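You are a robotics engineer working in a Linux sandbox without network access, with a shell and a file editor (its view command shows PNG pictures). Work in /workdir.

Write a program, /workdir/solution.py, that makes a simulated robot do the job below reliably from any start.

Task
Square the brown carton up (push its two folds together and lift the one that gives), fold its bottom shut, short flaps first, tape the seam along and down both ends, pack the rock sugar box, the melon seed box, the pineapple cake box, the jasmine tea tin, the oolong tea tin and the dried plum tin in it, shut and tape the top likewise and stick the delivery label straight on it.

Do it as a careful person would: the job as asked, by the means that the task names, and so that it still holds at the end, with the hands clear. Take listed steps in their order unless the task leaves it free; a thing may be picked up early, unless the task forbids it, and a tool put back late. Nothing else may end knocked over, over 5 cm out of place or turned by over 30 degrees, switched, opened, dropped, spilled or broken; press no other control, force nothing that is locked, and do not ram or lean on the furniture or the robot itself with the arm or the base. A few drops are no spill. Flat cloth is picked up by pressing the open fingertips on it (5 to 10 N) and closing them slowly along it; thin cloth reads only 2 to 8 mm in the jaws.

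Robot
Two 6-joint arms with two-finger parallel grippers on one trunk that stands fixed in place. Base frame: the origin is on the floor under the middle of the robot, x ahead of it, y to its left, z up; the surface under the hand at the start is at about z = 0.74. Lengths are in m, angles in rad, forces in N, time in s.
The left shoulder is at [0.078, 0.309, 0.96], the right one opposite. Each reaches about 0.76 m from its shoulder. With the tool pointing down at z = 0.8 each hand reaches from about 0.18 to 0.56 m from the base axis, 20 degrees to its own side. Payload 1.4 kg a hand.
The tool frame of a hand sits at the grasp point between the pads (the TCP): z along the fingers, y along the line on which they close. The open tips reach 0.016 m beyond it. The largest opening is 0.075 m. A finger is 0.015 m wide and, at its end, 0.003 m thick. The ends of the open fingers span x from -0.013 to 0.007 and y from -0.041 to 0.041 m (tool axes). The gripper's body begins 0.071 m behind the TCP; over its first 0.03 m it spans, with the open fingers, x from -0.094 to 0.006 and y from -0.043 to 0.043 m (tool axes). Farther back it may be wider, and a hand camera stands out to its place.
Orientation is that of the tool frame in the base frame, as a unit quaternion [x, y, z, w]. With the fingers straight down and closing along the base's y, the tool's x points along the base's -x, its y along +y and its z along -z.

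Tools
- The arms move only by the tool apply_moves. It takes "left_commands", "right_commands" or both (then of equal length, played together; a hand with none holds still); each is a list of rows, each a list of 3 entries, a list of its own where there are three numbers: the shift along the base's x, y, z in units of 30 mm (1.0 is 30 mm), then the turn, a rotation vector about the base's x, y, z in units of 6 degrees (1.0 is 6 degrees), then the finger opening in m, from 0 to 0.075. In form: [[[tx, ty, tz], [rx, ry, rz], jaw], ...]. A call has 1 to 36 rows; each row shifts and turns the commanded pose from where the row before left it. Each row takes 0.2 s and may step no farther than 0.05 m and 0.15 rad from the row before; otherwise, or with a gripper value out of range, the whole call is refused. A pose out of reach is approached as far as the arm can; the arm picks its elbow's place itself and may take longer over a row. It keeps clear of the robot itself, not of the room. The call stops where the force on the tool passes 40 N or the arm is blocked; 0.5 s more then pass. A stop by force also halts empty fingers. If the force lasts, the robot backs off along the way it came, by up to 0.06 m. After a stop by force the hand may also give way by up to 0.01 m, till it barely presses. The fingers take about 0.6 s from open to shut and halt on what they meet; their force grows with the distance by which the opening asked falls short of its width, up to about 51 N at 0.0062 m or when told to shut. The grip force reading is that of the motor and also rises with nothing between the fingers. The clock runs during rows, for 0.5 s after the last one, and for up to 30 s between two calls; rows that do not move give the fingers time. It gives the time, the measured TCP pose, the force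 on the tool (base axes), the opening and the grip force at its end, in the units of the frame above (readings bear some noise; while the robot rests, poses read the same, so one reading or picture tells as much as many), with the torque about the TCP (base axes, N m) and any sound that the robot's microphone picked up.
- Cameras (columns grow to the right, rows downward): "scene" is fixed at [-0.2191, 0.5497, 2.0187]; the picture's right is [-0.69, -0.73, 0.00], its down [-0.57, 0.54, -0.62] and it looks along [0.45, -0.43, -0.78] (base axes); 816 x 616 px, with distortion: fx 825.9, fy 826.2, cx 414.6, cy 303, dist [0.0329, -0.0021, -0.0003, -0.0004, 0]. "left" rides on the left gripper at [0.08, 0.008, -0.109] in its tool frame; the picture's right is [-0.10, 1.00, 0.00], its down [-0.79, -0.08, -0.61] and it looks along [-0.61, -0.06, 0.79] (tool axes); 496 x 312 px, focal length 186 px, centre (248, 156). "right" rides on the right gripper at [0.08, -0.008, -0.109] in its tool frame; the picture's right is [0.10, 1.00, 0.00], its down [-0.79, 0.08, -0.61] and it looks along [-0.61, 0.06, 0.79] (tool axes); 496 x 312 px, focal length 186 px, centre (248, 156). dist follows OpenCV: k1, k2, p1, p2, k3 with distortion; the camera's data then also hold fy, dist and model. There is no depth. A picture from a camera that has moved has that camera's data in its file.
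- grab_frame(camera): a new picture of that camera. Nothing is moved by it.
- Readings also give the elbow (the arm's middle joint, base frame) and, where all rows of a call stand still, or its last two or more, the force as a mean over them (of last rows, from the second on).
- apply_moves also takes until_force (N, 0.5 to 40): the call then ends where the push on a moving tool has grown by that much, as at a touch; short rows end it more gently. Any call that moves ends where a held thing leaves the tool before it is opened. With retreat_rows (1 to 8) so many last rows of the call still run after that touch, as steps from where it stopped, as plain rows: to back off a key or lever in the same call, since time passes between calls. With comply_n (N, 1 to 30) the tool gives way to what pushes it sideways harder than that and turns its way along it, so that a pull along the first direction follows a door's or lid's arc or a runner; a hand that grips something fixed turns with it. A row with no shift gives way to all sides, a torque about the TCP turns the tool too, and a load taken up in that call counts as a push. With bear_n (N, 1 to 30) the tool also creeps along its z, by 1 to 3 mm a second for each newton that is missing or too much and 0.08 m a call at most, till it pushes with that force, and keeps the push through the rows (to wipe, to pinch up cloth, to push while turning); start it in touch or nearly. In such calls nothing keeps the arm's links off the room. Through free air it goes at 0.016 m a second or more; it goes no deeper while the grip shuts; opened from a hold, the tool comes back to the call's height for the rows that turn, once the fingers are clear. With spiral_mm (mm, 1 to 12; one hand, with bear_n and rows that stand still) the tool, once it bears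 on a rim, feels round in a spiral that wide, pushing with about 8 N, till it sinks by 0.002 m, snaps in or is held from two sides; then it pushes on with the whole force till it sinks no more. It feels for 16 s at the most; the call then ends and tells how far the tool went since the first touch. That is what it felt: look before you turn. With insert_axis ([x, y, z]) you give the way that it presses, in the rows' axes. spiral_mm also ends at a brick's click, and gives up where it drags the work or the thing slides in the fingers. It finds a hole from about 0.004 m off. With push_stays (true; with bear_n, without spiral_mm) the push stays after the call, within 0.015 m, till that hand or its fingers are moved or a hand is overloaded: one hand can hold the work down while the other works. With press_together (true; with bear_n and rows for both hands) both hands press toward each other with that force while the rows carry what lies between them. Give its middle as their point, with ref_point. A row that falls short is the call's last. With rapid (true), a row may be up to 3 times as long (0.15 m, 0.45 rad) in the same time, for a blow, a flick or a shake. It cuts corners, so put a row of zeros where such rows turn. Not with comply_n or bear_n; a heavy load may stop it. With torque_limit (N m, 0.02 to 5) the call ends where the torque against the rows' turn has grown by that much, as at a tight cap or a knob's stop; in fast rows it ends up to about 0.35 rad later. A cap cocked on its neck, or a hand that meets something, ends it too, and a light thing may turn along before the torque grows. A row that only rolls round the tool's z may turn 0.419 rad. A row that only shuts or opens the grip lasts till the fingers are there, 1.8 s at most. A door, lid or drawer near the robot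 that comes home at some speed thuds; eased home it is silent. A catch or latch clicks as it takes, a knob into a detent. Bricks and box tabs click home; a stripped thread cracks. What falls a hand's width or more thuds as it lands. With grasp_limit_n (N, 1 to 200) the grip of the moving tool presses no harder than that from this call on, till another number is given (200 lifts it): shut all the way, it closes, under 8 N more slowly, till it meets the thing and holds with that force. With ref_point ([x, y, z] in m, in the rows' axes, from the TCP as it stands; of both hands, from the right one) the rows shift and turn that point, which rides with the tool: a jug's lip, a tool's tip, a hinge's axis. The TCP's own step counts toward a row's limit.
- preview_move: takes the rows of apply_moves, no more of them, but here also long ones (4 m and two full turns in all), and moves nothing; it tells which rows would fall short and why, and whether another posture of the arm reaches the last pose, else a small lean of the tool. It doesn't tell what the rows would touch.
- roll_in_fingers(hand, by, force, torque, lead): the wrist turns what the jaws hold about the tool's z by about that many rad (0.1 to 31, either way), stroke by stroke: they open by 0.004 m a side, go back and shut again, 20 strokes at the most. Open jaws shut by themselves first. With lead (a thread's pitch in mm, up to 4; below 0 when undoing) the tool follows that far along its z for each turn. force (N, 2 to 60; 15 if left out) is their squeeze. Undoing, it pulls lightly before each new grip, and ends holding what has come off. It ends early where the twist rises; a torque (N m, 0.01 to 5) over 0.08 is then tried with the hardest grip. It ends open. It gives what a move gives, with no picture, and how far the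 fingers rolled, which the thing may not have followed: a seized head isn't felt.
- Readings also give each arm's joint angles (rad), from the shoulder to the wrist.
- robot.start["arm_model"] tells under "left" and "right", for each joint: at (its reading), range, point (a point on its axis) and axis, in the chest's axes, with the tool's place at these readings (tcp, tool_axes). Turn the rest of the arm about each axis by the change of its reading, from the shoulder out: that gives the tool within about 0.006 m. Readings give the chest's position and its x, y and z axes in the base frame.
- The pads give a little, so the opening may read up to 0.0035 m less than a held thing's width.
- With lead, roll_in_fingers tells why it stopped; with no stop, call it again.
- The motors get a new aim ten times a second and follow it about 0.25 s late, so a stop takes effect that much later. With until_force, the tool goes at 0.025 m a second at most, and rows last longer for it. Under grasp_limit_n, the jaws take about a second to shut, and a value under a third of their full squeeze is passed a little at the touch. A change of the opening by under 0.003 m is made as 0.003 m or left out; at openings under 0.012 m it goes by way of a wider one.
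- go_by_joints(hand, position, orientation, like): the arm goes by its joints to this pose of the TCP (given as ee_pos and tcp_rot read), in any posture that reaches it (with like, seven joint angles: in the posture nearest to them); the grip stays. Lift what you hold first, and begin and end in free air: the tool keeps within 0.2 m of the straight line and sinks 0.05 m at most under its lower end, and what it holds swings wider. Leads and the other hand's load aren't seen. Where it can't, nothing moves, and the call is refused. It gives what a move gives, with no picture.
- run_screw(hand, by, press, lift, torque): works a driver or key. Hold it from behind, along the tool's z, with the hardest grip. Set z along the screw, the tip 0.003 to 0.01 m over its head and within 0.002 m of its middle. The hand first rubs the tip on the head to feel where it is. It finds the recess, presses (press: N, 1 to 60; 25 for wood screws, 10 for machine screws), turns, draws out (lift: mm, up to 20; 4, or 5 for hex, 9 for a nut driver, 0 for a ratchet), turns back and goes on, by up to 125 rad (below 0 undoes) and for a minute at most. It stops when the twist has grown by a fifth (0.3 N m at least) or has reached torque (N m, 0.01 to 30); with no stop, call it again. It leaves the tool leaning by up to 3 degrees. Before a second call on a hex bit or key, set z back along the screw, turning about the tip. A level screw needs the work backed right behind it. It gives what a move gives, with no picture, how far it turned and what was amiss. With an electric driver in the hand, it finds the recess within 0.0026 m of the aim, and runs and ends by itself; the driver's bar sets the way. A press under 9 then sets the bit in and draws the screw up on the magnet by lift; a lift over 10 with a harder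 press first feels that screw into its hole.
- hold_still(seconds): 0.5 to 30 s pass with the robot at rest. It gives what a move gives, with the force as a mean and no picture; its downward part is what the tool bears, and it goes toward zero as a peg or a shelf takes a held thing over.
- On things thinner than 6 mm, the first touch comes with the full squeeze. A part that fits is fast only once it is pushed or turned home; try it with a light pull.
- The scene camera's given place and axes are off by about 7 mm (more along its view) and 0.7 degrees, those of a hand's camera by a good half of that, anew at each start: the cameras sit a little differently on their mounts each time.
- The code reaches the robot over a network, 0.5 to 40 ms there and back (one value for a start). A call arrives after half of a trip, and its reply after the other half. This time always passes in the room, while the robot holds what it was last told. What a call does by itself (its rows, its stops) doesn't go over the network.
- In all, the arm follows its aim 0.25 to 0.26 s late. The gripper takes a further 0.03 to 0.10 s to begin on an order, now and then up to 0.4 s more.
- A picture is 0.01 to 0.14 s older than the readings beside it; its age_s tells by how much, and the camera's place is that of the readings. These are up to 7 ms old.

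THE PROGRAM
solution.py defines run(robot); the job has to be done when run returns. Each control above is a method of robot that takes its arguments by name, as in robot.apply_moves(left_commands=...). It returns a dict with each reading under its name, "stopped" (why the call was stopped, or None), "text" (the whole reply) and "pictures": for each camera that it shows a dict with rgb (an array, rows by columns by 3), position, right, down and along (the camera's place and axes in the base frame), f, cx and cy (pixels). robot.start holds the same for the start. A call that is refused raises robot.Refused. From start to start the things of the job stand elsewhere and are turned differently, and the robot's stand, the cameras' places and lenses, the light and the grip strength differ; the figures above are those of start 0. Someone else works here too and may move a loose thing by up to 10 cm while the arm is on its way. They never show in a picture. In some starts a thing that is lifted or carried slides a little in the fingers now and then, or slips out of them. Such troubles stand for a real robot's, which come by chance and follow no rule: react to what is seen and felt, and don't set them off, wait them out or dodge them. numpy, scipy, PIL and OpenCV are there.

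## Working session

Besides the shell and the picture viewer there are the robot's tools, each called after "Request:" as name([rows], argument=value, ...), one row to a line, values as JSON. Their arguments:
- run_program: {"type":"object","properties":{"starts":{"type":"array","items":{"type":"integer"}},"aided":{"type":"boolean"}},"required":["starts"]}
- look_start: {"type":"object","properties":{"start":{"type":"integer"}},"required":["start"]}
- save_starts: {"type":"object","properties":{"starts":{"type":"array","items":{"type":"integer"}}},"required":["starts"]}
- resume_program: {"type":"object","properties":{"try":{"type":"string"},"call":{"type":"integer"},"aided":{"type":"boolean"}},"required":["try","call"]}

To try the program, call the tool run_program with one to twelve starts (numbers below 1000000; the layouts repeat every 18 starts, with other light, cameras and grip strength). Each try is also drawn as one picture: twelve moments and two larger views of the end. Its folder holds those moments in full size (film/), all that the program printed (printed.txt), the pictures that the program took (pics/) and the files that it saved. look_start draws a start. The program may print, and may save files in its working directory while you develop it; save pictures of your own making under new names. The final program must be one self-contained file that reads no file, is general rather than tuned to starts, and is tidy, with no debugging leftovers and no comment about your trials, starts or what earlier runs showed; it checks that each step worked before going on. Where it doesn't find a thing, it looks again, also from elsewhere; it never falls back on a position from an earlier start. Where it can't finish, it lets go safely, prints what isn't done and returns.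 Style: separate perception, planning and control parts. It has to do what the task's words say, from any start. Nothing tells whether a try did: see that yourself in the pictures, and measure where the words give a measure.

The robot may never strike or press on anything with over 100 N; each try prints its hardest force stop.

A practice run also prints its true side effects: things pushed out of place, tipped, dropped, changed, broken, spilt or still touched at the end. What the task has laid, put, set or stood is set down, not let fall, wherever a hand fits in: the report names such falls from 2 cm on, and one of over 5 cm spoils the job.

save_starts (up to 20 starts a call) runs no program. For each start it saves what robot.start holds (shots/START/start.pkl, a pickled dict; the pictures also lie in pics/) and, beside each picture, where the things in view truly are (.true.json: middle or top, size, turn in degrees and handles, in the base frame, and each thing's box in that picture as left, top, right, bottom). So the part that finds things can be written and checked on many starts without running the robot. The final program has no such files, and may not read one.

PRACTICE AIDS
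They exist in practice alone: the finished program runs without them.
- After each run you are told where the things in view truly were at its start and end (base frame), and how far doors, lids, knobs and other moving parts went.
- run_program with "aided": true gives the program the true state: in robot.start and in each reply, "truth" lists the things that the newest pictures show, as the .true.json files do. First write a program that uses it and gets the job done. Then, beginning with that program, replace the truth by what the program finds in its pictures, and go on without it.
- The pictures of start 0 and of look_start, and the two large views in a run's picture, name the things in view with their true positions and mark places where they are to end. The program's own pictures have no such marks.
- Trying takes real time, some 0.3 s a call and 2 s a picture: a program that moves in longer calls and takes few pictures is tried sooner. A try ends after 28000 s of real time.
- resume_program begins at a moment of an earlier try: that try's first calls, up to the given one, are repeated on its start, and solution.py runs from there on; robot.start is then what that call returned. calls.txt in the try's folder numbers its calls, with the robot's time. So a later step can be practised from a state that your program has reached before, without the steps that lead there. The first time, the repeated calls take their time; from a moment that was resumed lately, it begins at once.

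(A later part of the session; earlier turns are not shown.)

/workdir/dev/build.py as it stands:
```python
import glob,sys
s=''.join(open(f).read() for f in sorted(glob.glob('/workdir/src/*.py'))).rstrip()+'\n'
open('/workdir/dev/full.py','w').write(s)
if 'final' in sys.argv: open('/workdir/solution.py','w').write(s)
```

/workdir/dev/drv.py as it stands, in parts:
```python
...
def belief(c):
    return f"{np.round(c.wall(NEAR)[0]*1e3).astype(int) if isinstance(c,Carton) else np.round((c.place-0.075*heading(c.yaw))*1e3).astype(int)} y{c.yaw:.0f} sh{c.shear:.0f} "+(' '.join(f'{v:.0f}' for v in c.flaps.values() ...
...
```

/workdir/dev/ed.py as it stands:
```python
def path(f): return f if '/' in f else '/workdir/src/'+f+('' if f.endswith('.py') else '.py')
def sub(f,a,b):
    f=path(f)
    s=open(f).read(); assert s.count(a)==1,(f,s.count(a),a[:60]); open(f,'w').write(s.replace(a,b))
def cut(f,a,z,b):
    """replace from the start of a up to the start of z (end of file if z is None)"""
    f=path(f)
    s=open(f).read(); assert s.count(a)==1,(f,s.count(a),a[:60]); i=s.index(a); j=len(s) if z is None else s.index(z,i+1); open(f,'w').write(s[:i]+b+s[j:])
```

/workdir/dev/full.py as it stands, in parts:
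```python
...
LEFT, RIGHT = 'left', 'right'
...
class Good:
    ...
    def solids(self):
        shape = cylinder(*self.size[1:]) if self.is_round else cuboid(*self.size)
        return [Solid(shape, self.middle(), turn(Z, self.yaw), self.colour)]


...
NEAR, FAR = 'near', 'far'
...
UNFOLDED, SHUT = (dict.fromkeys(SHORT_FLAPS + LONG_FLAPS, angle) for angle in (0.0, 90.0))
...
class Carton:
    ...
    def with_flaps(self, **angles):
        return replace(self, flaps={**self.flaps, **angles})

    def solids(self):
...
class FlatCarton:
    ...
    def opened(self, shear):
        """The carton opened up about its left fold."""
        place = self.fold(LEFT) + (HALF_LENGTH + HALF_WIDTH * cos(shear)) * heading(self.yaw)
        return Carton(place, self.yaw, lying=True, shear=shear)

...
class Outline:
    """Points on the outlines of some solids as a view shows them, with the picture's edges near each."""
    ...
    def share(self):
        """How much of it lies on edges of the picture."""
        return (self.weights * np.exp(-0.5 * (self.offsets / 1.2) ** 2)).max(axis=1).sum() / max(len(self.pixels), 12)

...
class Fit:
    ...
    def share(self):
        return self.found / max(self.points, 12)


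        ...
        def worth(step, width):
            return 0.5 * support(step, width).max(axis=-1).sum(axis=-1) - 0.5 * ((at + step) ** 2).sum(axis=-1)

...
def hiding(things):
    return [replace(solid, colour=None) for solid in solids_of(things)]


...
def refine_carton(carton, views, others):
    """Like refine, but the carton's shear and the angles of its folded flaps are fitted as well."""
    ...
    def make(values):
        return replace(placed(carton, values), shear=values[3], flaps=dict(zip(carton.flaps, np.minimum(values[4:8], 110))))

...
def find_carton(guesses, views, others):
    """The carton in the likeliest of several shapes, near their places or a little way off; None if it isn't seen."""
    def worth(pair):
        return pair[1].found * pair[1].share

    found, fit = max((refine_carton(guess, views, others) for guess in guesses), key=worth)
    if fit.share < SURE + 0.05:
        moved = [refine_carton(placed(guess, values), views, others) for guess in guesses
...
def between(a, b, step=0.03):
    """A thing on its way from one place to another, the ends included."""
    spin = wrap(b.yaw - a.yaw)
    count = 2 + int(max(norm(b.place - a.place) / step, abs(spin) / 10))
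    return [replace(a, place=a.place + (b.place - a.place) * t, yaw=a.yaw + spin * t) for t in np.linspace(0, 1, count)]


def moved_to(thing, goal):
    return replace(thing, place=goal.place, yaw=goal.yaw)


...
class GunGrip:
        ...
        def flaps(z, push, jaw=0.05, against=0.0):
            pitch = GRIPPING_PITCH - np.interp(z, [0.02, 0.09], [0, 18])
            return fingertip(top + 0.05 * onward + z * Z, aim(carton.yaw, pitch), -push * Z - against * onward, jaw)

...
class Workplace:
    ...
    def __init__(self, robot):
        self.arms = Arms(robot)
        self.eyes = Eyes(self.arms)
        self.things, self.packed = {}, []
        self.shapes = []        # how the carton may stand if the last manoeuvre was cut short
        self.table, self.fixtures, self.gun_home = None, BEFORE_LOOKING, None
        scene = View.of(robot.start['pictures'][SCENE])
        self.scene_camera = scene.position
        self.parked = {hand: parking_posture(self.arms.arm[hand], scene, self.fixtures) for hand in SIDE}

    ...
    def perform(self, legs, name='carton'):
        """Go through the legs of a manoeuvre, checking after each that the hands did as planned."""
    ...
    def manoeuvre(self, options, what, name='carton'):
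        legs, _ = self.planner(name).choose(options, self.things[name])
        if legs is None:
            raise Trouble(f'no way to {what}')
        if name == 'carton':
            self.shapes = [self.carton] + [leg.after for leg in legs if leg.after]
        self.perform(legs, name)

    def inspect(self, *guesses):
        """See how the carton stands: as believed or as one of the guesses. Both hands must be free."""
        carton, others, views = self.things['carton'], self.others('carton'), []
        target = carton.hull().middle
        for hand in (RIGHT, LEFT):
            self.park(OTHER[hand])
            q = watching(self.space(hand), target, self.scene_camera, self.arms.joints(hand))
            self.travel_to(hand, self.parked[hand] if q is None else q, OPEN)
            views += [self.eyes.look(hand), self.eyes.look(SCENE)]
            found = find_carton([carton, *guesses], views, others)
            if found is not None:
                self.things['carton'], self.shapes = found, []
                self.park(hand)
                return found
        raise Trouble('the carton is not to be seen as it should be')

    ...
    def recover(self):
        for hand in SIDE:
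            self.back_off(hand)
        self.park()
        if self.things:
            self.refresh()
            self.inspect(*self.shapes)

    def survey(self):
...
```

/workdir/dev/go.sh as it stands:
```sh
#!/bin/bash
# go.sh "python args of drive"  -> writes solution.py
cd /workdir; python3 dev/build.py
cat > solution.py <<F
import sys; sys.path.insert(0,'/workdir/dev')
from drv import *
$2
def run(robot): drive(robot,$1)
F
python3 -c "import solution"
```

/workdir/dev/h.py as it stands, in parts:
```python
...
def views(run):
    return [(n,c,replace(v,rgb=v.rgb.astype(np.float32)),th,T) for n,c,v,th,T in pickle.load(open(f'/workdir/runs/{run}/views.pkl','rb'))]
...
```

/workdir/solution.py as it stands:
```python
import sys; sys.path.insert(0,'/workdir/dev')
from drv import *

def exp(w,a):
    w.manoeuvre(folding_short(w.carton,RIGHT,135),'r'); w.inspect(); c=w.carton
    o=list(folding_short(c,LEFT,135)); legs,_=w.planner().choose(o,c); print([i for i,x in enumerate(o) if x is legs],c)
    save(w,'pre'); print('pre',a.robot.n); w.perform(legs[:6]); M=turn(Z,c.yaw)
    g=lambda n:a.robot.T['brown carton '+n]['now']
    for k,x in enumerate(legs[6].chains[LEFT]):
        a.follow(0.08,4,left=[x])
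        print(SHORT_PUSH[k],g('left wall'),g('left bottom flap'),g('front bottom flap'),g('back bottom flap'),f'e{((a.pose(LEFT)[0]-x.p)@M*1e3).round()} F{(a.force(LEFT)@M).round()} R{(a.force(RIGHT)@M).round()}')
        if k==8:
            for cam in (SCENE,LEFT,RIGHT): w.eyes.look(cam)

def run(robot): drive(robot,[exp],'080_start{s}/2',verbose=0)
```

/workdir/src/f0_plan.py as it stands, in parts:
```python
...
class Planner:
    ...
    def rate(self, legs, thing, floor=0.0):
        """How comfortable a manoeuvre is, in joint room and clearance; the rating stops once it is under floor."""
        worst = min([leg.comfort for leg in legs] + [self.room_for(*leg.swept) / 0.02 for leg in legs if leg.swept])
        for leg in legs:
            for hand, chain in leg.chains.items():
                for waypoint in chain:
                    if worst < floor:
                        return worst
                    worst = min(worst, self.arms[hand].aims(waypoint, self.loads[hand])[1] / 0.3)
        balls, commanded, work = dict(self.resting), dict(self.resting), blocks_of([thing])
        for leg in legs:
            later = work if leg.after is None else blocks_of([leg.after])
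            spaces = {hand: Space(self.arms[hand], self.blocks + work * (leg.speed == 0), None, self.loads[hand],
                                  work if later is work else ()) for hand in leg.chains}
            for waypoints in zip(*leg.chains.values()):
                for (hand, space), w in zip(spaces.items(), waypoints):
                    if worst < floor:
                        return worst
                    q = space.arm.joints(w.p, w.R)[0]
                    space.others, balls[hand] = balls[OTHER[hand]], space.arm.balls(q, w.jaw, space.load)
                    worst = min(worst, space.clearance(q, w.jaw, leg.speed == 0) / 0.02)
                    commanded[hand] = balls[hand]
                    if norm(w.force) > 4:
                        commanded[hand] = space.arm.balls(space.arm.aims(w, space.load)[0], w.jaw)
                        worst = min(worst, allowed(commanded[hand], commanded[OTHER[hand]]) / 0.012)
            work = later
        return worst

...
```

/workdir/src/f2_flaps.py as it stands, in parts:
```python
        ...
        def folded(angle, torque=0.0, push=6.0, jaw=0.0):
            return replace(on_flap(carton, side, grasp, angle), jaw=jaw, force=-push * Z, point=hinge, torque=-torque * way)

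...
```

```bash
cd /workdir; cat src/j_pack.py src/k_job.py; sed -n 1,200p src/g_control.py
```

```text
# ======================================================================================
# The job: packing
# ======================================================================================

GOOD_GRIP = 12      # newtons


class Packing(Setting):
    def packing_station(self):
        def work(carton):
            return [(entering(carton, slot, FLOOR + 0.04 * (slot.below is not None)), carton) for slot in SLOTS]

        return self.planner().station(self.carton, vec(0.41, -0.19, TABLE), -12, 24, work, 0.3)

    def free_spots(self, good):
        spots = np.array([[x, y, TABLE] for x in np.arange(0.26, 0.58, 0.02) for y in np.arange(-0.15, 0.25, 0.02)])
        room = np.min([block.distance(spots + 0.02 * Z) for block in blocks_of(self.others(good.name)) + self.fixtures]
                      + [self.table.room_at(spots)], axis=0)
        return sorted(spots[room > 0.06], key=lambda spot: norm(spot - vec(0.38, 0, TABLE)))

    def next_carry(self):
        """The next good's way into its slot or, if none has one, to a spot from where it has."""
        slot = SLOTS[len(self.packed)]
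        level = FLOOR if slot.below is None else FLOOR + self.packed[slot.below].size[2]
        planner = PackingPlanner(self.space, self.carton, slot, level)
        goods = [self.things[good.name] for good in GOODS if good.name in self.things]
        for kinds in slot.kinds:
            fitting = [good for good in goods if good.is_round in kinds]
            carry = max(map(planner.direct, fitting), key=lambda pair: pair[1], default=[None])[0] or next(
                filter(None, (planner.by_way_of(good, self.free_spots(good)) for good in fitting)), None)
            if carry:
                return carry
        raise Trouble('no way to pack the ' + ' or the '.join(good.name for good in goods))

    def take(self, carry):
        arms, hand, good = self.arms, carry.hand, carry.good
        above, grasp = carry.taking
        width = (width_across(good, grasp) - 0.006, width_across(good, grasp) + 0.004)
        self.perform([move(hand, grasp.shifted(0.02 * Z), exact=True), move(hand, grasp, speed=0.05, exact=True, slack=0.008)])
        if not width[0] < arms.grip(hand, 0, GOOD_GRIP) < width[1]:
            raise Trouble(f'the {good.name} is not between the fingers')
        arms.load[hand] = held(good, grasp)
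        self.perform([move(hand, replace(grasp, jaw=0).shifted(0.012 * Z), replace(above, jaw=0), rows=3, width=width)])
        return width

    def carry(self, carry):
        """Take a good and set it down; if its way is blocked, put it back."""
        arms, hand, name = self.arms, carry.hand, carry.good.name
        width = self.take(carry)
        del self.things[name]
        try:
            self.perform([reach(hand, carry.setting[0]),
                          *(move(hand, w, exact=True, width=width, slack=0.012) for w in carry.setting[:-1]),
                          move(hand, carry.setting[-1], speed=0.04, width=width, slack=0.018)])
        except Trouble:
            self.things[name] = carry.good
            if width[0] < arms.width(hand) < width[1]:
                self.draw_back(hand)
                self.travel(hand, replace(carry.taking[0], jaw=0), name)
                arms.go(hand, *(replace(w, jaw=0) for w in carry.taking), speed=0.05)
            raise
        arms.load[hand] = None
        if carry.packs:
            self.packed.append(carry.result)
        else:
            self.things[name] = carry.result
        arms.grip(hand, carry.leaving[0].jaw)
        arms.go(hand, *carry.leaving[1:], speed=0.06)
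        if carry.packs and not self.is_there(carry.result):
            self.things[name] = self.packed.pop()
            raise Trouble(f'the {name} is not to be seen in the carton')

    def pack_one(self):
        """Make one carry. A good that is not where it was planned for is planned for anew."""
        for _ in range(4):
            self.park()
            self.refresh()
            carry = self.next_carry()
            self.travel(carry.hand, carry.taking[0])
            seen = self.find(carry.good.name, carry.hand, from_here=True)
            seen = replace(seen, yaw=carry.good.yaw + (0 if seen.is_round else wrap(seen.yaw - carry.good.yaw, 180)))
            if norm(seen.place - carry.good.place) < 0.012 and abs(seen.yaw - carry.good.yaw) < 12 and norm(
                    self.arms.pose(carry.hand)[0] - carry.taking[0].p) < 0.03:
                return self.carry(replace(carry, good=seen, taking=[riding(w, carry.good, seen) for w in carry.taking]))
        raise Trouble('the goods do not stay where they are seen')

    def pack(self):
        self.attempt(lambda: self.move_to(self.packing_station()))
        for _ in range(4 * len(GOODS)):
            if len(self.packed) < len(GOODS):
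                self.attempt(self.pack_one)
        if len(self.packed) < len(GOODS):
            raise Trouble('the goods are not all packed')
        for hand in SIDE:
            self.arms.grip(hand, OPEN, 200)
        self.attempt(self.inspect)


# ======================================================================================
# The job: the label, and the whole
# ======================================================================================

class Job(Packing):
    def label_planner(self):
        """A planner that keeps the carton off the label, but lets the fingers come near it."""
        planner, feeder = self.planner(), self.things['feeder']
        planner.blocks = blocks_of([*self.others('carton', 'feeder'), replace(feeder, loaded=False)]) + self.fixtures
        return planner

    def label_station(self):
        """Where the carton should stand for the label, and the hand and its roll that take the label there."""
        feeder, planner, best = self.things['feeder'], self.label_planner(), None
        for hand, roll in ((RIGHT, -90), (RIGHT, 90), (LEFT, -90), (LEFT, 90)):
            if self.planner('feeder', 'carton').choose(taking_label(feeder, hand, roll), feeder, 0.15)[0]:
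                with contextlib.suppress(Trouble):
                    return planner.station(self.carton, vec(0.39, -0.1 - 0.12 * SIDE[hand], TABLE), -90 + 28 * SIDE[hand], 28, lambda c: [
                        (taking_label(feeder, hand, roll), c), (laying_label(c, feeder, hand, roll), c)], 0.3), hand, roll
        raise Trouble('no way to bring the label to the carton')

    def lay_label(self):
        self.find('feeder', RIGHT)
        self.park()
        station, hand, roll = self.label_station()
        self.move_to(station)
        feeder = self.find('feeder', hand)
        self.park()
        self.manoeuvre(taking_label(feeder, hand, roll), 'take the label', 'feeder')
        self.things['feeder'] = replace(feeder, loaded=False)
        legs, _ = self.planner().choose(laying_label(self.carton, feeder, hand, roll), self.carton, -0.5)
        if legs is None:
            raise Trouble('no way to lay the label')
        self.perform(legs[:1])
        if (colour_share(self.eyes.look(SCENE), feeder.label().top_spots(), 'white', self.others()) or 0) > 0.7:
            raise Trouble('the label is still on the feeder')
        self.perform(legs[1:])

    def see_label(self):
        views = []
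        for view in self.views_of(self.carton.tape_spots()[0][0]):
            views.append(view)
            label = find_label(self.carton, views)
            if label is not None:
                return label
        raise Trouble('the label is not to be seen on the carton')

    def stick_label(self):
        feeder = self.things['feeder']
        if feeder.loaded or self.is_there(feeder.label()):
            self.things['feeder'] = replace(feeder, loaded=True)
            self.lay_label()
        self.manoeuvre(smoothing(self.see_label()), 'rub the label down')
        carton = self.inspect()
        label = self.see_label()
        over = np.abs((label.solids()[0].block().corners() - carton.place) @ carton.axes()).max(axis=0)
        if abs(wrap(label.yaw - carton.yaw, 180)) > 8 or over[0] > HALF_LENGTH + 0.005 or over[1] > HALF_WIDTH + 0.005:
            print('The label does not lie quite straight on the top.')

    def let_go(self):
        """Draw both hands back and park them, as far as that can be done."""
        for hand in SIDE:
            with contextlib.suppress(Trouble):
                self.back_off(hand)
        for hand in SIDE:
            with contextlib.suppress(Trouble):
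                self.park(hand)


def run(robot):
    job = Job(robot)
    steps = [('find the things', job.survey),
             ('square the carton up', job.square_up),
             ('stand it bottom up', job.stand_up),
             ('fold the short bottom flaps', job.fold_short_flaps),
             ('shut and tape the bottom', job.tape),
             ('turn the carton over', job.turn_over),
             ('pack the goods', job.pack),
             ('fold the short top flaps', job.fold_short_flaps),
             ('shut and tape the top', job.tape),
             ('put the tape gun back', job.put_gun_home),
             ('stick the label on', job.stick_label)]
    for done, (_, step) in enumerate(steps):
        try:
            job.attempt(step)
        except Trouble as trouble:
            print(f'Stopped: {trouble}. Not done: ' + ', '.join(what for what, _ in steps[done:]) + '.')
            break
    job.let_go()
# ======================================================================================
# Control
# ======================================================================================

class Slipped(Trouble):
    """A held thing has left the fingers."""


class Arms:
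    """Moves the two arms through waypoints and keeps the newest readings."""

    def __init__(self, robot):
        self.robot = robot
        self.reply = robot.start
        self.arm = {hand: Arm(hand) for hand in SIDE}
        self.load = {hand: None for hand in SIDE}
        self.command = {hand: (*self.read_pose(hand), self.width(hand)) for hand in SIDE}
        self.sounds = []

    # ---- readings

    def read_pose(self, hand):
        return vec(*self.reply[hand + '_ee_pos']), Rotation.from_quat(self.reply[hand + '_tcp_rot']).as_matrix()

    def pose(self, hand):
        return self.arm[hand].pose(self.joints(hand))

    def tip(self, hand):
        p, R = self.pose(hand)
        return p + R @ TIP

    def joints(self, hand):
        return np.delete(vec(*self.reply[hand + '_joint angles']), 2)

    def width(self, hand):
        return self.reply[hand + '_width']

    def force(self, hand):
        """The force that the tool exerts, beyond carrying its load."""
        felt = vec(*self.reply.get(hand + '_mean force', self.reply[hand + '_ft_force']))
        return -felt - (self.load[hand].weight * Z if self.load[hand] else 0)

    def balls(self, hand):
        return self.arm[hand].balls(self.joints(hand), self.width(hand), self.load[hand])

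    def here(self, hand, **changes):
        return replace(Waypoint(*self.pose(hand), self.command[hand][2]), **changes)

    def picture(self, camera):
        reply = self.robot.grab_frame(camera=camera)
        self.reply = {**self.reply, **reply}
        return reply['pictures'][camera]

    def heard(self, sound):
        """Whether this sound came since the last time of asking."""
        found = any(sound in line for line in self.sounds)
        self.sounds = [line for line in self.sounds if sound not in line]
        return found

    # ---- rows

    def _call(self, method, **arguments):
        try:
            self.reply = getattr(self.robot, method)(**arguments)
        except self.robot.Refused as refusal:
            raise Trouble(f'move refused: {refusal}') from None
        self.sounds += [line for line in self.reply['text'].split('\n') if 'heard' in line]
        return self.reply

    def _play(self, paths):
        """Send commanded poses (p, R, jaw), one a row; the shorter path waits at its end."""
        length = max(map(len, paths.values()))
        paths = {hand: path + path[-1:] * (length - len(path)) for hand, path in paths.items()}
        for first in range(0, length, 36):
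            commands = {}
            for hand, path in paths.items():
                part = [self.command[hand]] + path[first:first + 36]
                commands[hand + '_commands'] = [
                    [((b[0] - a[0]) / 0.03).tolist(), (np.degrees(to_rotvec(b[1] @ a[1].T)) / 6).tolist(),
                     float(np.clip(b[2], 0, OPEN))] for a, b in zip(part, part[1:])]
            reply = self._call('apply_moves', **commands)
            for hand, path in paths.items():
                self.command[hand] = path[min(first + 36, length) - 1]
            if reply['stopped'] or 'out of reach' in reply['text']:
                for hand in SIDE if reply['stopped'] else paths:
                    self.command[hand] = (*self.read_pose(hand), self.command[hand][2])
                why = reply['stopped'] or next(line for line in reply['text'].split('\n') if 'out of reach' in line)
                raise (Slipped if 'left the tool' in why else Trouble)(why.split(';')[0])

    def _command_for(self, hand, waypoint):
        q, room = self.arm[hand].aims(waypoint, self.load[hand])
        if room < -0.08:
            raise Trouble(f'a pose is out of reach of the {hand} arm')
        return (*ideal_pose(hand, np.clip(q, JOINT_MIN + 0.01, JOINT_MAX - 0.01)), waypoint.jaw)

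    @staticmethod
    def _rows_needed(a, b, speed):
        return max(norm(b[0] - a[0]) / min(0.2 * speed, 0.045),
                   norm(to_rotvec(b[1] @ a[1].T)) / min(0.8 * speed, 0.135))

    # ---- moves

    def follow(self, speed=0.1, rows=1, **chains):
        """Take one hand, or both in step, along straight lines through their waypoints."""
        last = dict(self.command)
        paths = {hand: [] for hand in chains}
        for i in range(max(map(len, chains.values()))):
            goals = {hand: self._command_for(hand, chain[min(i, len(chain) - 1)]) for hand, chain in chains.items()}
            count = max(rows, *(math.ceil(self._rows_needed(last[hand], goals[hand], speed)) for hand in chains))
            for hand, (p, R, jaw) in goals.items():
                p0, R0, jaw0 = last[hand]
                w = to_rotvec(R @ R0.T)
                paths[hand] += [(p0 + (p - p0) * t, from_rotvec(w * t) @ R0, jaw)
                                for t in np.arange(1, count + 1) / count]
                last[hand] = (p, R, jaw)
        self._play(paths)

    def go(self, hand, *waypoints, speed=0.1, rows=1):
        self.follow(speed, rows, **{hand: waypoints})

    def by_joints(self, hand, postures, jaw, speed=0.22):
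        """Move through joint postures, evenly in the joints between them."""
        path, last = [], self.command[hand]
        for a, b in zip(postures, postures[1:]):
            t = 0.0
            while t < 1:
                step = 1 - t
                while True:
                    command = self._command_for(hand, Waypoint(*self.arm[hand].pose(a + (b - a) * (t + step)), jaw))
                    if self._rows_needed(last, command, speed) <= 1 or step < 1e-3:
                        break
                    step *= 0.8
                path.append(command)
                last, t = command, t + step + 1e-9
        self._play({hand: path})

    def settle(self, hand, waypoint, tolerance=0.002):
        """In free air, take out what friction leaves of the error."""
        for _ in range(3):
            p, R = self.pose(hand)
            shift, spin = waypoint.p - p, to_rotvec(waypoint.R @ R.T)
            if norm(shift) < tolerance and norm(spin) < 0.02 or norm(shift) > 0.03 or norm(spin) > 0.13:
                return
            p0, R0, jaw = self.command[hand]
            self._play({hand: [(p0 + 0.8 * shift, from_rotvec(0.8 * spin) @ R0, jaw)]})

    def grip(self, hand, jaw, limit=None):
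        """Open or shut the fingers where they are; returns the opening reached."""
        if limit is not None:
            self._call('apply_moves', grasp_limit_n=limit,
                       **{hand + '_commands': [[[0, 0, 0], [0, 0, 0], self.command[hand][2]]]})
        self._play({hand: [(*self.command[hand][:2], jaw)] * 3})
        return self.width(hand)

    def relax(self, *hands):
        """Stop pushing, without moving."""
        self.follow(0.15, 2, **{hand: [self.here(hand)] for hand in hands})

    def wait(self, seconds):
        self._call('hold_still', seconds=seconds)


class Eyes:
    """Takes pictures, balances their colours and marks where the robot stands in them."""

    def __init__(self, arms):
        self.arms = arms
        self.calibration = Calibration()
        self.gains = {camera: [] for camera in (LEFT, RIGHT, SCENE)}

    def adopt(self, calibration):
        self.calibration, self.arms.arm = calibration, calibration.arm

    def shoot(self, camera):
        arms = self.arms
        shot = Shot(camera, View.of(arms.picture(camera)), None if camera == SCENE else arms.joints(camera))
        view = self.calibration.view(shot)
        for hand in SIDE:
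            if hand == camera:
                view.hide_own_hand(*arms.pose(hand), arms.width(hand))
            else:
                view.hide_balls(arms.balls(hand))
        for part in (HEAD, MAST, TRUNK):
            view.hide(part.corners(), 4)
        gains = table_gains(view)
        if gains is not None and len(self.gains[camera]) < 9:
            self.gains[camera].append(gains)
        if self.gains[camera]:
            view.rgb *= np.median(self.gains[camera], axis=0)
        return shot

    def look(self, camera):
        return self.calibration.view(self.shoot(camera))
```

```bash
cd /workdir; sed -n 36,90p dev/h.py; cat dev/viz.py; cat runs/080_start23/log.txt | tail -20
```

```text
def grab(a,c): return a.picture(c)
def things(a):
    return [standing_block(t['centre'],t['size'],t['yaw']) for k,t in a.robot.T.items() if k.endswith((' box',' tin'))]
def wsave(w,name,**v):
    a=w.arms; d={k:x for k,x in w.__dict__.items() if k not in('arms','eyes','v')}
    pickle.dump(dict(n=a.robot.n,T=a.robot.T,command=a.command,load=a.load,cal=w.eyes.calibration,gains=w.eyes.gains,d=d,v=v),open(name+'.pkl','wb')); print('CHECKPOINT',name,'call',a.robot.n)
def wload(robot,path,cls=None):
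    d=pickle.load(open('/workdir/runs/'+path+'.pkl','rb')); cls=cls or getattr(full,'Job',Workplace); w=cls.__new__(cls)
    w.arms=Arms(Rec(robot,d['n'],d['T'])); w.eyes=Eyes(w.arms); w.eyes.adopt(d['cal']); w.eyes.gains=d['gains']; w.arms.command=d['command']; w.arms.load=d['load']; w.__dict__.update(d['d']); w.v=type('V',(),d['v'])
    return w
def fake(things,cal=None,table=None,fixtures=None,q=None):
    """offline workplace with arms at given joints"""
    class R: pass
    r=R(); r.start={}; q=q or {h:PARKED for h in SIDE}
    for h in SIDE:
        p,M=ideal_pose(h,q[h]); r.start.update({h+'_ee_pos':p,h+'_tcp_rot':Rotation.from_matrix(M).as_quat(),h+'_joint angles':np.insert(q[h],2,0),h+'_width':OPEN})
    w=Job.__new__(Job); w.arms=Arms(r); w.eyes=Eyes(w.arms); w.eyes.adopt(cal or Calibration()); w.things=dict(things); w.table=table; w.fixtures=fixtures if fixtures is not None else table.blocks(); w.parked=q; w.packed=[]
    return w
def oload(path):
    d=pickle.load(open('/workdir/runs/'+path+'.pkl','rb')); w=fake(d['d']['things'],d['cal'],d['d']['table'],q=d['d']['parked']); w.__dict__.update(d['d']); w.T=d['T']; return w
def why(space,w,fingers=True):
    q,room=space.arm.joints(w.p,w.R); b=space.arm.balls(q,w.jaw,space.load)[0 if fingers else TIP_BALLS:-4]
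    g=box_distance((b[None,:,:3]-space.middles[:,None])@space.axes,space.halves[:,None],space.rounds)-b[:,3]; i,j=np.unravel_index(g.argmin(),g.shape)
    return f'room {room:.2f} q {np.degrees(q).round()} clr {space.clearance(q,w.jaw,fingers):.3f} block {space.middles[i]} {g.min():.3f} ball {j-len(b)} table {(b[:,2]-b[:,3]).min()-TABLE:.3f}'
import traceback
def watch(w):
    """keep every view with the things as then believed"""
    w.eyes.seen=[]; shoot=w.eyes.shoot
    def sh(c):
        s=shoot(c); v=w.eyes.calibration.view(s)
        w.eyes.seen.append((w.arms.robot.n,c,replace(v,rgb=v.rgb.astype(np.float16)),dict(w.things),dict(w.arms.robot.T))); del w.eyes.seen[:-24]; return s
    w.eyes.shoot=sh
def dump(w): pickle.dump(w.eyes.seen,open('views.pkl','wb'))
def views(run):
    return [(n,c,replace(v,rgb=v.rgb.astype(np.float32)),th,T) for n,c,v,th,T in pickle.load(open(f'/workdir/runs/{run}/views.pkl','rb'))]
def session(robot,path,body):
    w=wload(robot,path); watch(w)
    try: body(w,w.arms)
    except Trouble as e: print('TROUBLE',e,'|',' < '.join(f'{f.name}:{f.lineno}' for f in traceback.extract_tb(e.__traceback__)[:0:-1]),'call',w.arms.robot.n)
    finally: dump(w)
def diag(P,legs,carton,lim=0.5):
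    balls,cm,work=dict(P.resting),dict(P.resting),blocks_of([carton])
    for i,leg in enumerate(legs):
        later=work if leg.after is None else blocks_of([leg.after]); bad={}
        if leg.swept and P.room_for(*leg.swept)/0.02<lim: print(' leg',i,'swept',round(P.room_for(*leg.swept),3))
        for k,ws in enumerate(zip(*leg.chains.values())):
            for h,w in zip(leg.chains,ws):
                s=Space(P.arms[h],P.blocks+work*(leg.speed==0),balls[OTHER[h]],P.loads[h],work if later is work else ())
                q=s.arm.joints(w.p,w.R)[0]; qa,room=s.arm.aims(w,s.load); b=balls[h]=s.arm.balls(q,w.jaw,s.load); c=s.clearance(q,w.jaw,leg.speed==0)
                if room/0.3<min(lim,bad.get(h+'q',(9,))[0]): bad[h+'q']=(room/0.3,f'#{k} q {np.degrees(q).round()} aim {np.degrees(qa).round()}')
                if norm(w.force)>4:
                    cm[h]=s.arm.balls(qa,w.jaw); al=allowed(cm[h],cm[OTHER[h]])/0.012
                    if al<min(lim,bad.get(h+'a',(9,))[0]): bad[h+'a']=(al,f'#{k} allowed; apart {apart(cm[h][:-4],cm[OTHER[h]]):.3f}')
                else: cm[h]=b
                if c/0.02<min(lim,bad.get(h+'c',(9,))[0]):
from h import *
def draw(view,solids,scale=2,flip=None,reach=3):
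    im=np.clip(view.rgb[:,:,::-1]*255,0,255).astype(np.uint8); im[view.hidden>0]//=2
    im=cv2.resize(im,None,fx=scale,fy=scale,interpolation=cv2.INTER_CUBIC)
    if solids:
        o=Outline(view,solids,reach)
        for p,w,of in zip(o.pixels,o.weights,o.offsets):
            s=(w*np.exp(-0.5*(of/1.2)**2)).max()
            cv2.circle(im,tuple(int(round(v)) for v in (p+0.5)*scale-0.5),1,(0,255,0) if s>0.4 else (0,0,255),-1)
    if view.rgb.shape[0]==312 and flip is not False: im=im[::-1,::-1].copy()
    return im
def sheet(ims,cols,name='a'):
    H=max(i.shape[0] for i in ims); W=max(i.shape[1] for i in ims)
    M=np.zeros((H*((len(ims)+cols-1)//cols),W*cols,3),np.uint8)
    for k,i in enumerate(ims): M[k//cols*H:k//cols*H+i.shape[0],k%cols*W:k%cols*W+i.shape[1]]=i
    k=min(1,1500/M.shape[1]); cv2.imwrite(f'/workdir/v/{name}.png',cv2.resize(M,None,fx=k,fy=k,interpolation=cv2.INTER_AREA))
   4 [ 311 -210  867] y-86 t90 sh84 B -0 -0 0 0 T -0 -0 0 -0 l e[-5 -6  3] F[ 1 -8  0] r e[2 6 0] F[0 7 0]
   saw [ 313 -209  866] y-86 sh83 -1 -1 -1 -1 | true [ 311 -210  866] y-86 t90 sh84 B -0 -0 0 0 T -0 -0 1 0
2 stand_up call 79 cpu 1 [ 311 -210  866] y-86 t90 sh84 B -0 -0 0 0 T -0 -0 1 0
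   6 [ 312 -209  866] y-86 t90 sh86 B -0 136 -1 0 T -0 -0 1 0 r e[-8 -7 -2] F[ 1 -2 -3]
   7 [ 312 -209  866] y-86 t90 sh87 B -0 81 -1 0 T -0 -0 1 0 r e[-2  2 -1] F[ 1 -1  0]
   saw [ 312 -211  866] y-86 sh88 -3 81 -2 -2 | true [ 312 -209  866] y-86 t90 sh87 B -0 81 -1 0 T -0 -0 -0 0
   at leg 6 of 11 [ 314 -209  866] y-87 t90 sh88 B 81 81 -2 0 T -0 -0 -0 0 [-12.  -1.  43.] 0.0
Trying again: the left hand is not where it should be.
   recover at call 105 [ 314 -209  866] y-87 t90 sh88 B 81 81 -2 0 T -0 -0 -0 0
   saw [ 313 -210  866] y-87 sh88 100 80 -2 -1 | true [ 313 -209  866] y-87 t90 sh88 B 45 81 -1 0 T -0 -0 -1 0
3 fold_short_flaps call 119 cpu 2 [ 313 -209  866] y-87 t90 sh88 B 45 81 -1 0 T -0 -0 -1 0
   3 [ 376 -218  867] y-42 t90 sh87 B 45 81 -2 0 T -0 -0 -0 0 l e[-2  3  0] F[0 2 0]
   saw [ 376 -217  866] y-43 sh88 95 81 1 -1 | true [ 376 -218  866] y-43 t90 sh87 B 45 81 -2 0 T -0 -0 -0 0
   4 [ 373 -221  866] y-43 t90 sh88 B 45 95 -1 -1 T -0 -0 -0 0 r e[-4  2 -4] F[ 0 -2 -1]
   at leg 5 of 10 [ 389 -253  855] y-26 t72 sh87 B 46 95 -1 7 T -0 -0 -0 0 [-14. -34.  59.] 0.0209
Trying again: the left hand is not where it should be.
   recover at call 136 [ 389 -253  855] y-26 t72 sh87 B 46 95 -1 7 T -0 -0 -0 0
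Trying again: the carton is not to be seen as it should be.
   recover at call 153 [ 411 -225  862] y-20 t75 sh89 B 45 81 -1 1 T -1 -0 1 1
TROUBLE in 4 the carton is not to be seen as it should be | inspect:2368 < recover:2456 call 166
```

```bash
cd /workdir/dev; export OMP_NUM_THREADS=1; python3 build.py; cat > t4.py <<'E'
from drv import *
import sys
V=views(sys.argv[1])
for i,(n,c,v,th,T) in enumerate(V): print(i,n,c,belief(th['carton']) if 'carton' in th else '',[round(T.get('brown carton '+s+' bottom flap',{}).get('now',-1)) for s in('left','right','front','back')])
E
python3 t4.py 080_start23
```

```text
0 32 right  [0, 0, 0, 0]
1 42 right [ 383 -225  740] y-85 sh0  [0, 0, 0, 0]
2 43 scene [ 383 -225  740] y-85 sh0  [0, 0, 0, 0]
3 61 right [ 402 -226  742] y-87 sh85 0 0 0 0 [0, 0, 0, 0]
4 62 scene [ 402 -226  742] y-87 sh85 0 0 0 0 [0, 0, 0, 0]
5 77 right [ 316 -214  866] y-92 sh92 -0 -2 0 -1 [0, 0, 0, 0]
6 78 scene [ 316 -214  866] y-92 sh92 -0 -2 0 -1 [0, 0, 0, 0]
7 95 right [ 313 -209  866] y-86 sh90 -1 81 -1 -1 [0, 81, -1, 0]
8 96 scene [ 313 -209  866] y-86 sh90 -1 81 -1 -1 [0, 81, -1, 0]
9 115 scene [ 312 -211  866] y-86 sh88 -3 81 -2 -2 [45, 81, -1, 0]
10 117 right [ 312 -211  866] y-86 sh88 -3 81 -2 -2 [45, 81, -1, 0]
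11 118 scene [ 312 -211  866] y-86 sh88 -3 81 -2 -2 [45, 81, -1, 0]
12 128 right [ 383 -221  866] y-42 sh88 100 80 -2 -1 [45, 81, -2, 0]
13 129 scene [ 383 -221  866] y-42 sh88 100 80 -2 -1 [45, 81, -2, 0]
14 146 scene [ 376 -217  866] y-43 sh88 95 88 1 -1 [45, 81, -1, 1]
15 148 right [ 376 -217  866] y-43 sh88 95 88 1 -1 [45, 81, -1, 1]
16 149 scene [ 376 -217  866] y-43 sh88 95 88 1 -1 [45, 81, -1, 1]
17 152 left [ 376 -217  866] y-43 sh88 95 88 1 -1 [45, 81, -1, 1]
18 153 scene [ 376 -217  866] y-43 sh88 95 88 1 -1 [45, 81, -1, 1]
19 159 scene [ 376 -217  866] y-43 sh88 95 88 1 -1 [45, 81, -1, 1]
20 161 right [ 376 -217  866] y-43 sh88 95 88 1 -1 [45, 81, -1, 1]
21 162 scene [ 376 -217  866] y-43 sh88 95 88 1 -1 [45, 81, -1, 1]
22 165 left [ 376 -217  866] y-43 sh88 95 88 1 -1 [45, 81, -1, 1]
23 166 scene [ 376 -217  866] y-43 sh88 95 88 1 -1 [45, 81, -1, 1]
```

```bash
cd /workdir/dev; export OMP_NUM_THREADS=1; cat > t5.py <<'E'
from drv import *
V=views('080_start23')
def tally(solids,views):
    os=[Outline(v,solids,3) for v in views]; return sum(o.share()*max(len(o.pixels),12) for o in os),sum(len(o.pixels) for o in os)
for idx in ((10,11),(12,13),(7,8),(5,6)):
    vs=[V[i][2] for i in idx]; th=V[idx[0]][3]; others=[t for k,t in th.items() if k!='carton']; c=th['carton']
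    t0=time.process_time(); c,fit=refine_carton(c,vs,others); print(idx,belief(c),round(fit.found),fit.points,time.process_time()-t0)
    for side in c.flaps:
        t0=time.process_time(); r=[tally(c.with_flaps(**{side:a}).solids()+hiding(others),vs) for a in range(0,100,6)]
        print('  ',side,' '.join(f'{f-0.35*p:.0f}' for f,p in r),round(time.process_time()-t0,2))
E
python3 t5.py
```

```text
(10, 11) [ 313 -210  866] y-86 sh88 -1 81 -2 -2 221 365 0.512332212
   left 80 80 83 84 86 87 89 101 102 94 91 90 89 88 89 90 93 0.32
   right 38 44 40 44 57 63 63 63 64 65 67 65 69 75 77 71 69 0.33
   near 78 64 58 55 54 52 50 50 44 42 43 40 42 46 50 50 48 0.32
   far 78 58 53 43 40 41 37 38 36 34 35 33 33 33 36 37 40 0.31
(12, 13) [ 376 -217  866] y-42 sh88 97 81 1 -1 245 388 0.10367757000000033
   left 84 84 88 86 87 86 87 95 103 95 91 88 89 89 94 98 100 0.32
   right 71 74 69 69 85 93 92 92 93 92 93 93 92 99 97 91 91 0.33
   near 98 76 71 64 55 53 47 44 43 42 44 41 37 40 42 40 44 0.32
   far 99 105 99 99 100 96 95 94 91 91 92 91 91 94 96 95 100 0.32
(7, 8) [ 312 -211  866] y-86 sh88 -3 81 -2 -1 257 369 0.10068258600000002
   left 106 92 88 86 84 83 81 78 77 78 78 78 78 77 77 78 77 0.33
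   right 61 68 65 67 82 90 89 90 92 93 94 93 97 101 107 103 98 0.33
   near 101 85 78 75 75 72 71 72 63 60 60 59 60 64 71 70 68 0.33
   far 102 81 71 63 61 64 59 60 51 51 50 47 46 46 49 53 58 0.32
(5, 6) [ 313 -209  866] y-86 sh83 -1 -1 -1 -1 251 351 0.10218886799999982
   left 100 90 87 84 82 81 80 76 75 74 76 76 74 74 75 74 74 0.33
   right 100 84 80 79 74 73 76 75 77 77 76 81 70 67 66 65 65 0.33
   near 98 83 78 75 73 72 72 72 61 61 61 61 61 60 60 58 58 0.32
   far 102 79 76 69 67 67 63 69 58 55 55 54 53 53 53 53 53 0.32
```

```bash
cd /workdir/dev; export OMP_NUM_THREADS=1; python3 - <<'E'
from ed import *
sub('f1_carton','''def moved_to(thing, goal):''','''def passing(a, b):
    """How the carton may come to rest on its way from one place and shape to another."""
    if isinstance(b, FlatCarton) or a.lying != b.lying:
        return between(a, b) if a.lying == b.lying else [b]
    a = a.opened(15) if isinstance(a, FlatCarton) else a
    first, last = (np.minimum([c.shear, *c.flaps.values()], [100] + [90] * 4) for c in (a, b))
    count = max(len(between(a, b)), 2 + int(np.abs(last - first).max() / 11))
    return [replace(b, place=place, yaw=yaw, shear=shear, flaps=dict(zip(b.flaps, flaps))) for place, yaw, (shear, *flaps)
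            in zip(*(np.linspace(*ends, count) for ends in ((a.place, b.place), (a.yaw, b.yaw), (first, last))))]


def moved_to(thing, goal):''')
sub('h_work','''        if name == 'carton':
            self.shapes = [self.carton] + [leg.after for leg in legs if leg.after]
        self.perform(legs, name)

    def inspect(self, *guesses):
        """See how the carton stands: as believed or as one of the guesses. Both hands must be free."""''','''        self.perform(legs, name)

    def inspect(self, *guesses, looks=1):
        """See how the carton stands: as believed or as one of the guesses. Both hands must be free."""''')
sub('h_work','''        for leg in legs:
            if leg.speed:
                arms.follow''','''        for leg in legs:
            if leg.after and name == 'carton':
                self.shapes += passing(self.carton, leg.after)
            if leg.speed:
                arms.follow''')
sub('h_work','''            found = find_carton([carton, *guesses], views, others)
''','''            found = find_carton([carton, *guesses], views, others) if len(views) >= 2 * looks else None
''')
sub('h_work','self.inspect(*self.shapes)\n','self.inspect(*self.shapes, looks=2 if self.shapes else 1)\n')
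sub('h_work','''    # how the carton may stand if the last manoeuvre was cut short''','''    # those that the carton has gone through since it was last seen''')
sub('d_wfind','np.minimum(values[4:8], 110)','np.minimum(values[4:8], 96)')
E
python3 build.py; cat > t5.py <<'E'
from drv import *
V=views('080_start23')
for idx in ((10,11),(12,13),(7,8),(5,6)):
    vs=[V[i][2] for i in idx]; th=V[idx[0]][3]; others=[t for k,t in th.items() if k!='carton']; c=th['carton']
    c=c.with_flaps(left=0)
    for side in (LEFT,FAR,NEAR):
        t0=time.process_time(); gs=passing(c,c.with_flaps(**{side:135})) if side==LEFT else passing(c.with_flaps(left=45*(idx[0]>9)),c.with_flaps(left=45*(idx[0]>9),**{side:75}))
        print(idx,side,[round(f.found*f.share) for g,f in (refine_carton(g,vs,others) for g in gs)],belief(find_carton(gs,vs,others)),round(time.process_time()-t0,1))
E
python3 t5.py
```

```text
(10, 11) left [135, 141, 174, 175, 176, 175, 176, 154, 163, 160] [ 313 -210  866] y-86 sh88 47 80 -1 -1 2.6
(10, 11) far [175, 176, 160, 117, 118, 114, 110, 108] [ 313 -210  866] y-86 sh88 47 80 -2 -2 1.8
(10, 11) near [175, 176, 146, 142, 138, 136, 127, 129] [ 313 -210  866] y-86 sh88 47 80 -2 -1 1.9
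(12, 13) left [138, 133, 154, 155, 157, 157, 157, 160, 162, 162] [ 376 -217  866] y-43 sh88 90 80 1 -2 2.2
(12, 13) far [157, 168, 175, 171, 144, 149, 149, 151] [ 377 -216  866] y-42 sh88 48 81 -0 4 1.7
(12, 13) near [157, 140, 135, 134, 123, 111, 114, 108] [ 376 -217  866] y-42 sh88 49 81 0 -1 1.7
(7, 8) left [175, 178, 152, 146, 137, 138, 137, 135, 138, 137] [ 312 -211  866] y-86 sh88 -3 81 -2 -2 2.1
(7, 8) far [175, 175, 171, 122, 117, 115, 103, 100] [ 312 -210  866] y-86 sh88 -3 81 -2 -2 1.7
(7, 8) near [175, 176, 138, 135, 133, 133, 135, 130] [ 312 -211  866] y-86 sh88 -3 81 -2 -2 1.7
(5, 6) left [179, 180, 155, 154, 132, 133, 135, 134, 132, 134] [ 313 -209  866] y-86 sh83 -1 -1 -1 -1 2.1
(5, 6) far [179, 180, 143, 123, 122, 122, 59, 59] [ 313 -209  866] y-86 sh83 -1 -1 -1 -1 1.7
(5, 6) near [179, 181, 142, 135, 134, 136, 123, 125] [ 313 -209  866] y-86 sh83 -1 -1 -1 -1 1.7
```

```bash
cd /workdir/dev; export OMP_NUM_THREADS=1; python3 - <<'E'
from ed import *
sub('h_work','self.shapes += passing(self.carton, leg.after)','self.shapes += [self.carton, *passing(self.carton, leg.after)]')
sub('f1_carton','''    if isinstance(b, FlatCarton) or a.lying != b.lying:
        return between(a, b) if a.lying == b.lying else [b]
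''','''    if a.lying != b.lying:
        return [b]
    if isinstance(b, FlatCarton):
        return between(a, b)
''')
sub('d_wfind','''    def worth(pair):
        return pair[1].found * pair[1].share

    found, fit = max((refine_carton''','''    def worth(pair):
        """In doubt, a flap counts as less folded."""
        return pair[1].found * pair[1].share * (1 - 0.0006 * sum(getattr(pair[0], 'flaps', UNFOLDED).values()))

    found, fit = max((refine_carton''')
E
python3 build.py; timeout 500 python3 dry.py 080_start23/0; timeout 200 python3 dry.py 080_start20/0; ./go.sh "0,tries=3,quiet=True"
```

```text
080_start23/0 move carton@.43,-.30,-97=1.0; square carton up@.38,-.31,-96=.5; roll carton@.38,-.24,-96=.5; move carton@.38,-.24,-96=.6; fold right flap@.39,-.18,-88=.5; fold left flap@.39,-.18,-88=.5; move carton@.39,-.18,-88=.7; move carton@.41,-.20,-67=1.0; fold far flap@.42,-.16,-46=.3; fold near flap@.42,-.16,-46=.4; take tape gun@.56,-.52,25=.5; tape seam@.42,-.16,-46=.6; move carton@.42,-.16,-46=.9; move carton@.41,-.20,-67=.6; roll carton@.39,-.18,-88=.8; roll carton@.40,-.18,-88=.7; move carton@.38,-.18,-88=.5; r jasmine>; r oolong>; r rock>; l melon; r melon>; r dried>; l pineapple; r pineapple>; move carton@.41,-.19,-12=1.0; fold right flap@.39,-.10,-88=1.0; fold left flap@.39,-.10,-88=1.0; move carton@.39,-.10,-88=.4; fold far flap@.48,-.13,-46=.5; move carton@.48,-.13,-46=1.0; fold near flap@.44,-.13,-46=.6; take tape gun@.55,-.51,37=.5; tape seam@.44,-.13,-46=.7; move carton@.44,-.13,-46=1.0; take label@.68,-.15,9=.7; rub label down@.42,.02,-118=.5 | n 37 cpu 31
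080_start20/0 move carton@.44,-.32,-70=1.0; square carton up@.36,-.34,-101=.5; move carton@.37,-.27,-101=.6; roll carton@.39,-.21,-88=.5; move carton@.39,-.21,-88=1.0; move carton@.37,-.22,-88=.3; fold right flap@.35,-.16,-88=.5; fold left flap@.35,-.16,-88=.8; move carton@.35,-.16,-88=.3; fold far flap@.44,-.21,-46=.5; move carton@.44,-.21,-46=.8; fold near flap@.41,-.18,-46=.6; turn tape gun@.48,-.62,28=.6; take tape gun@.45,-.62,28=.8; tape seam@.41,-.18,-46=.4; move carton@.41,-.18,-46=.5; move carton@.40,-.22,-67=.5; roll carton@.39,-.21,-88=.8; roll carton@.40,-.21,-88=.7; move carton@.38,-.21,-88=.4; r jasmine>; r dried>; r rock>; l melon; r melon>; r oolong>; TROUBLE no way to pack the pineapple cake box in pack next_carry < pack_one | n 27 cpu 35
```

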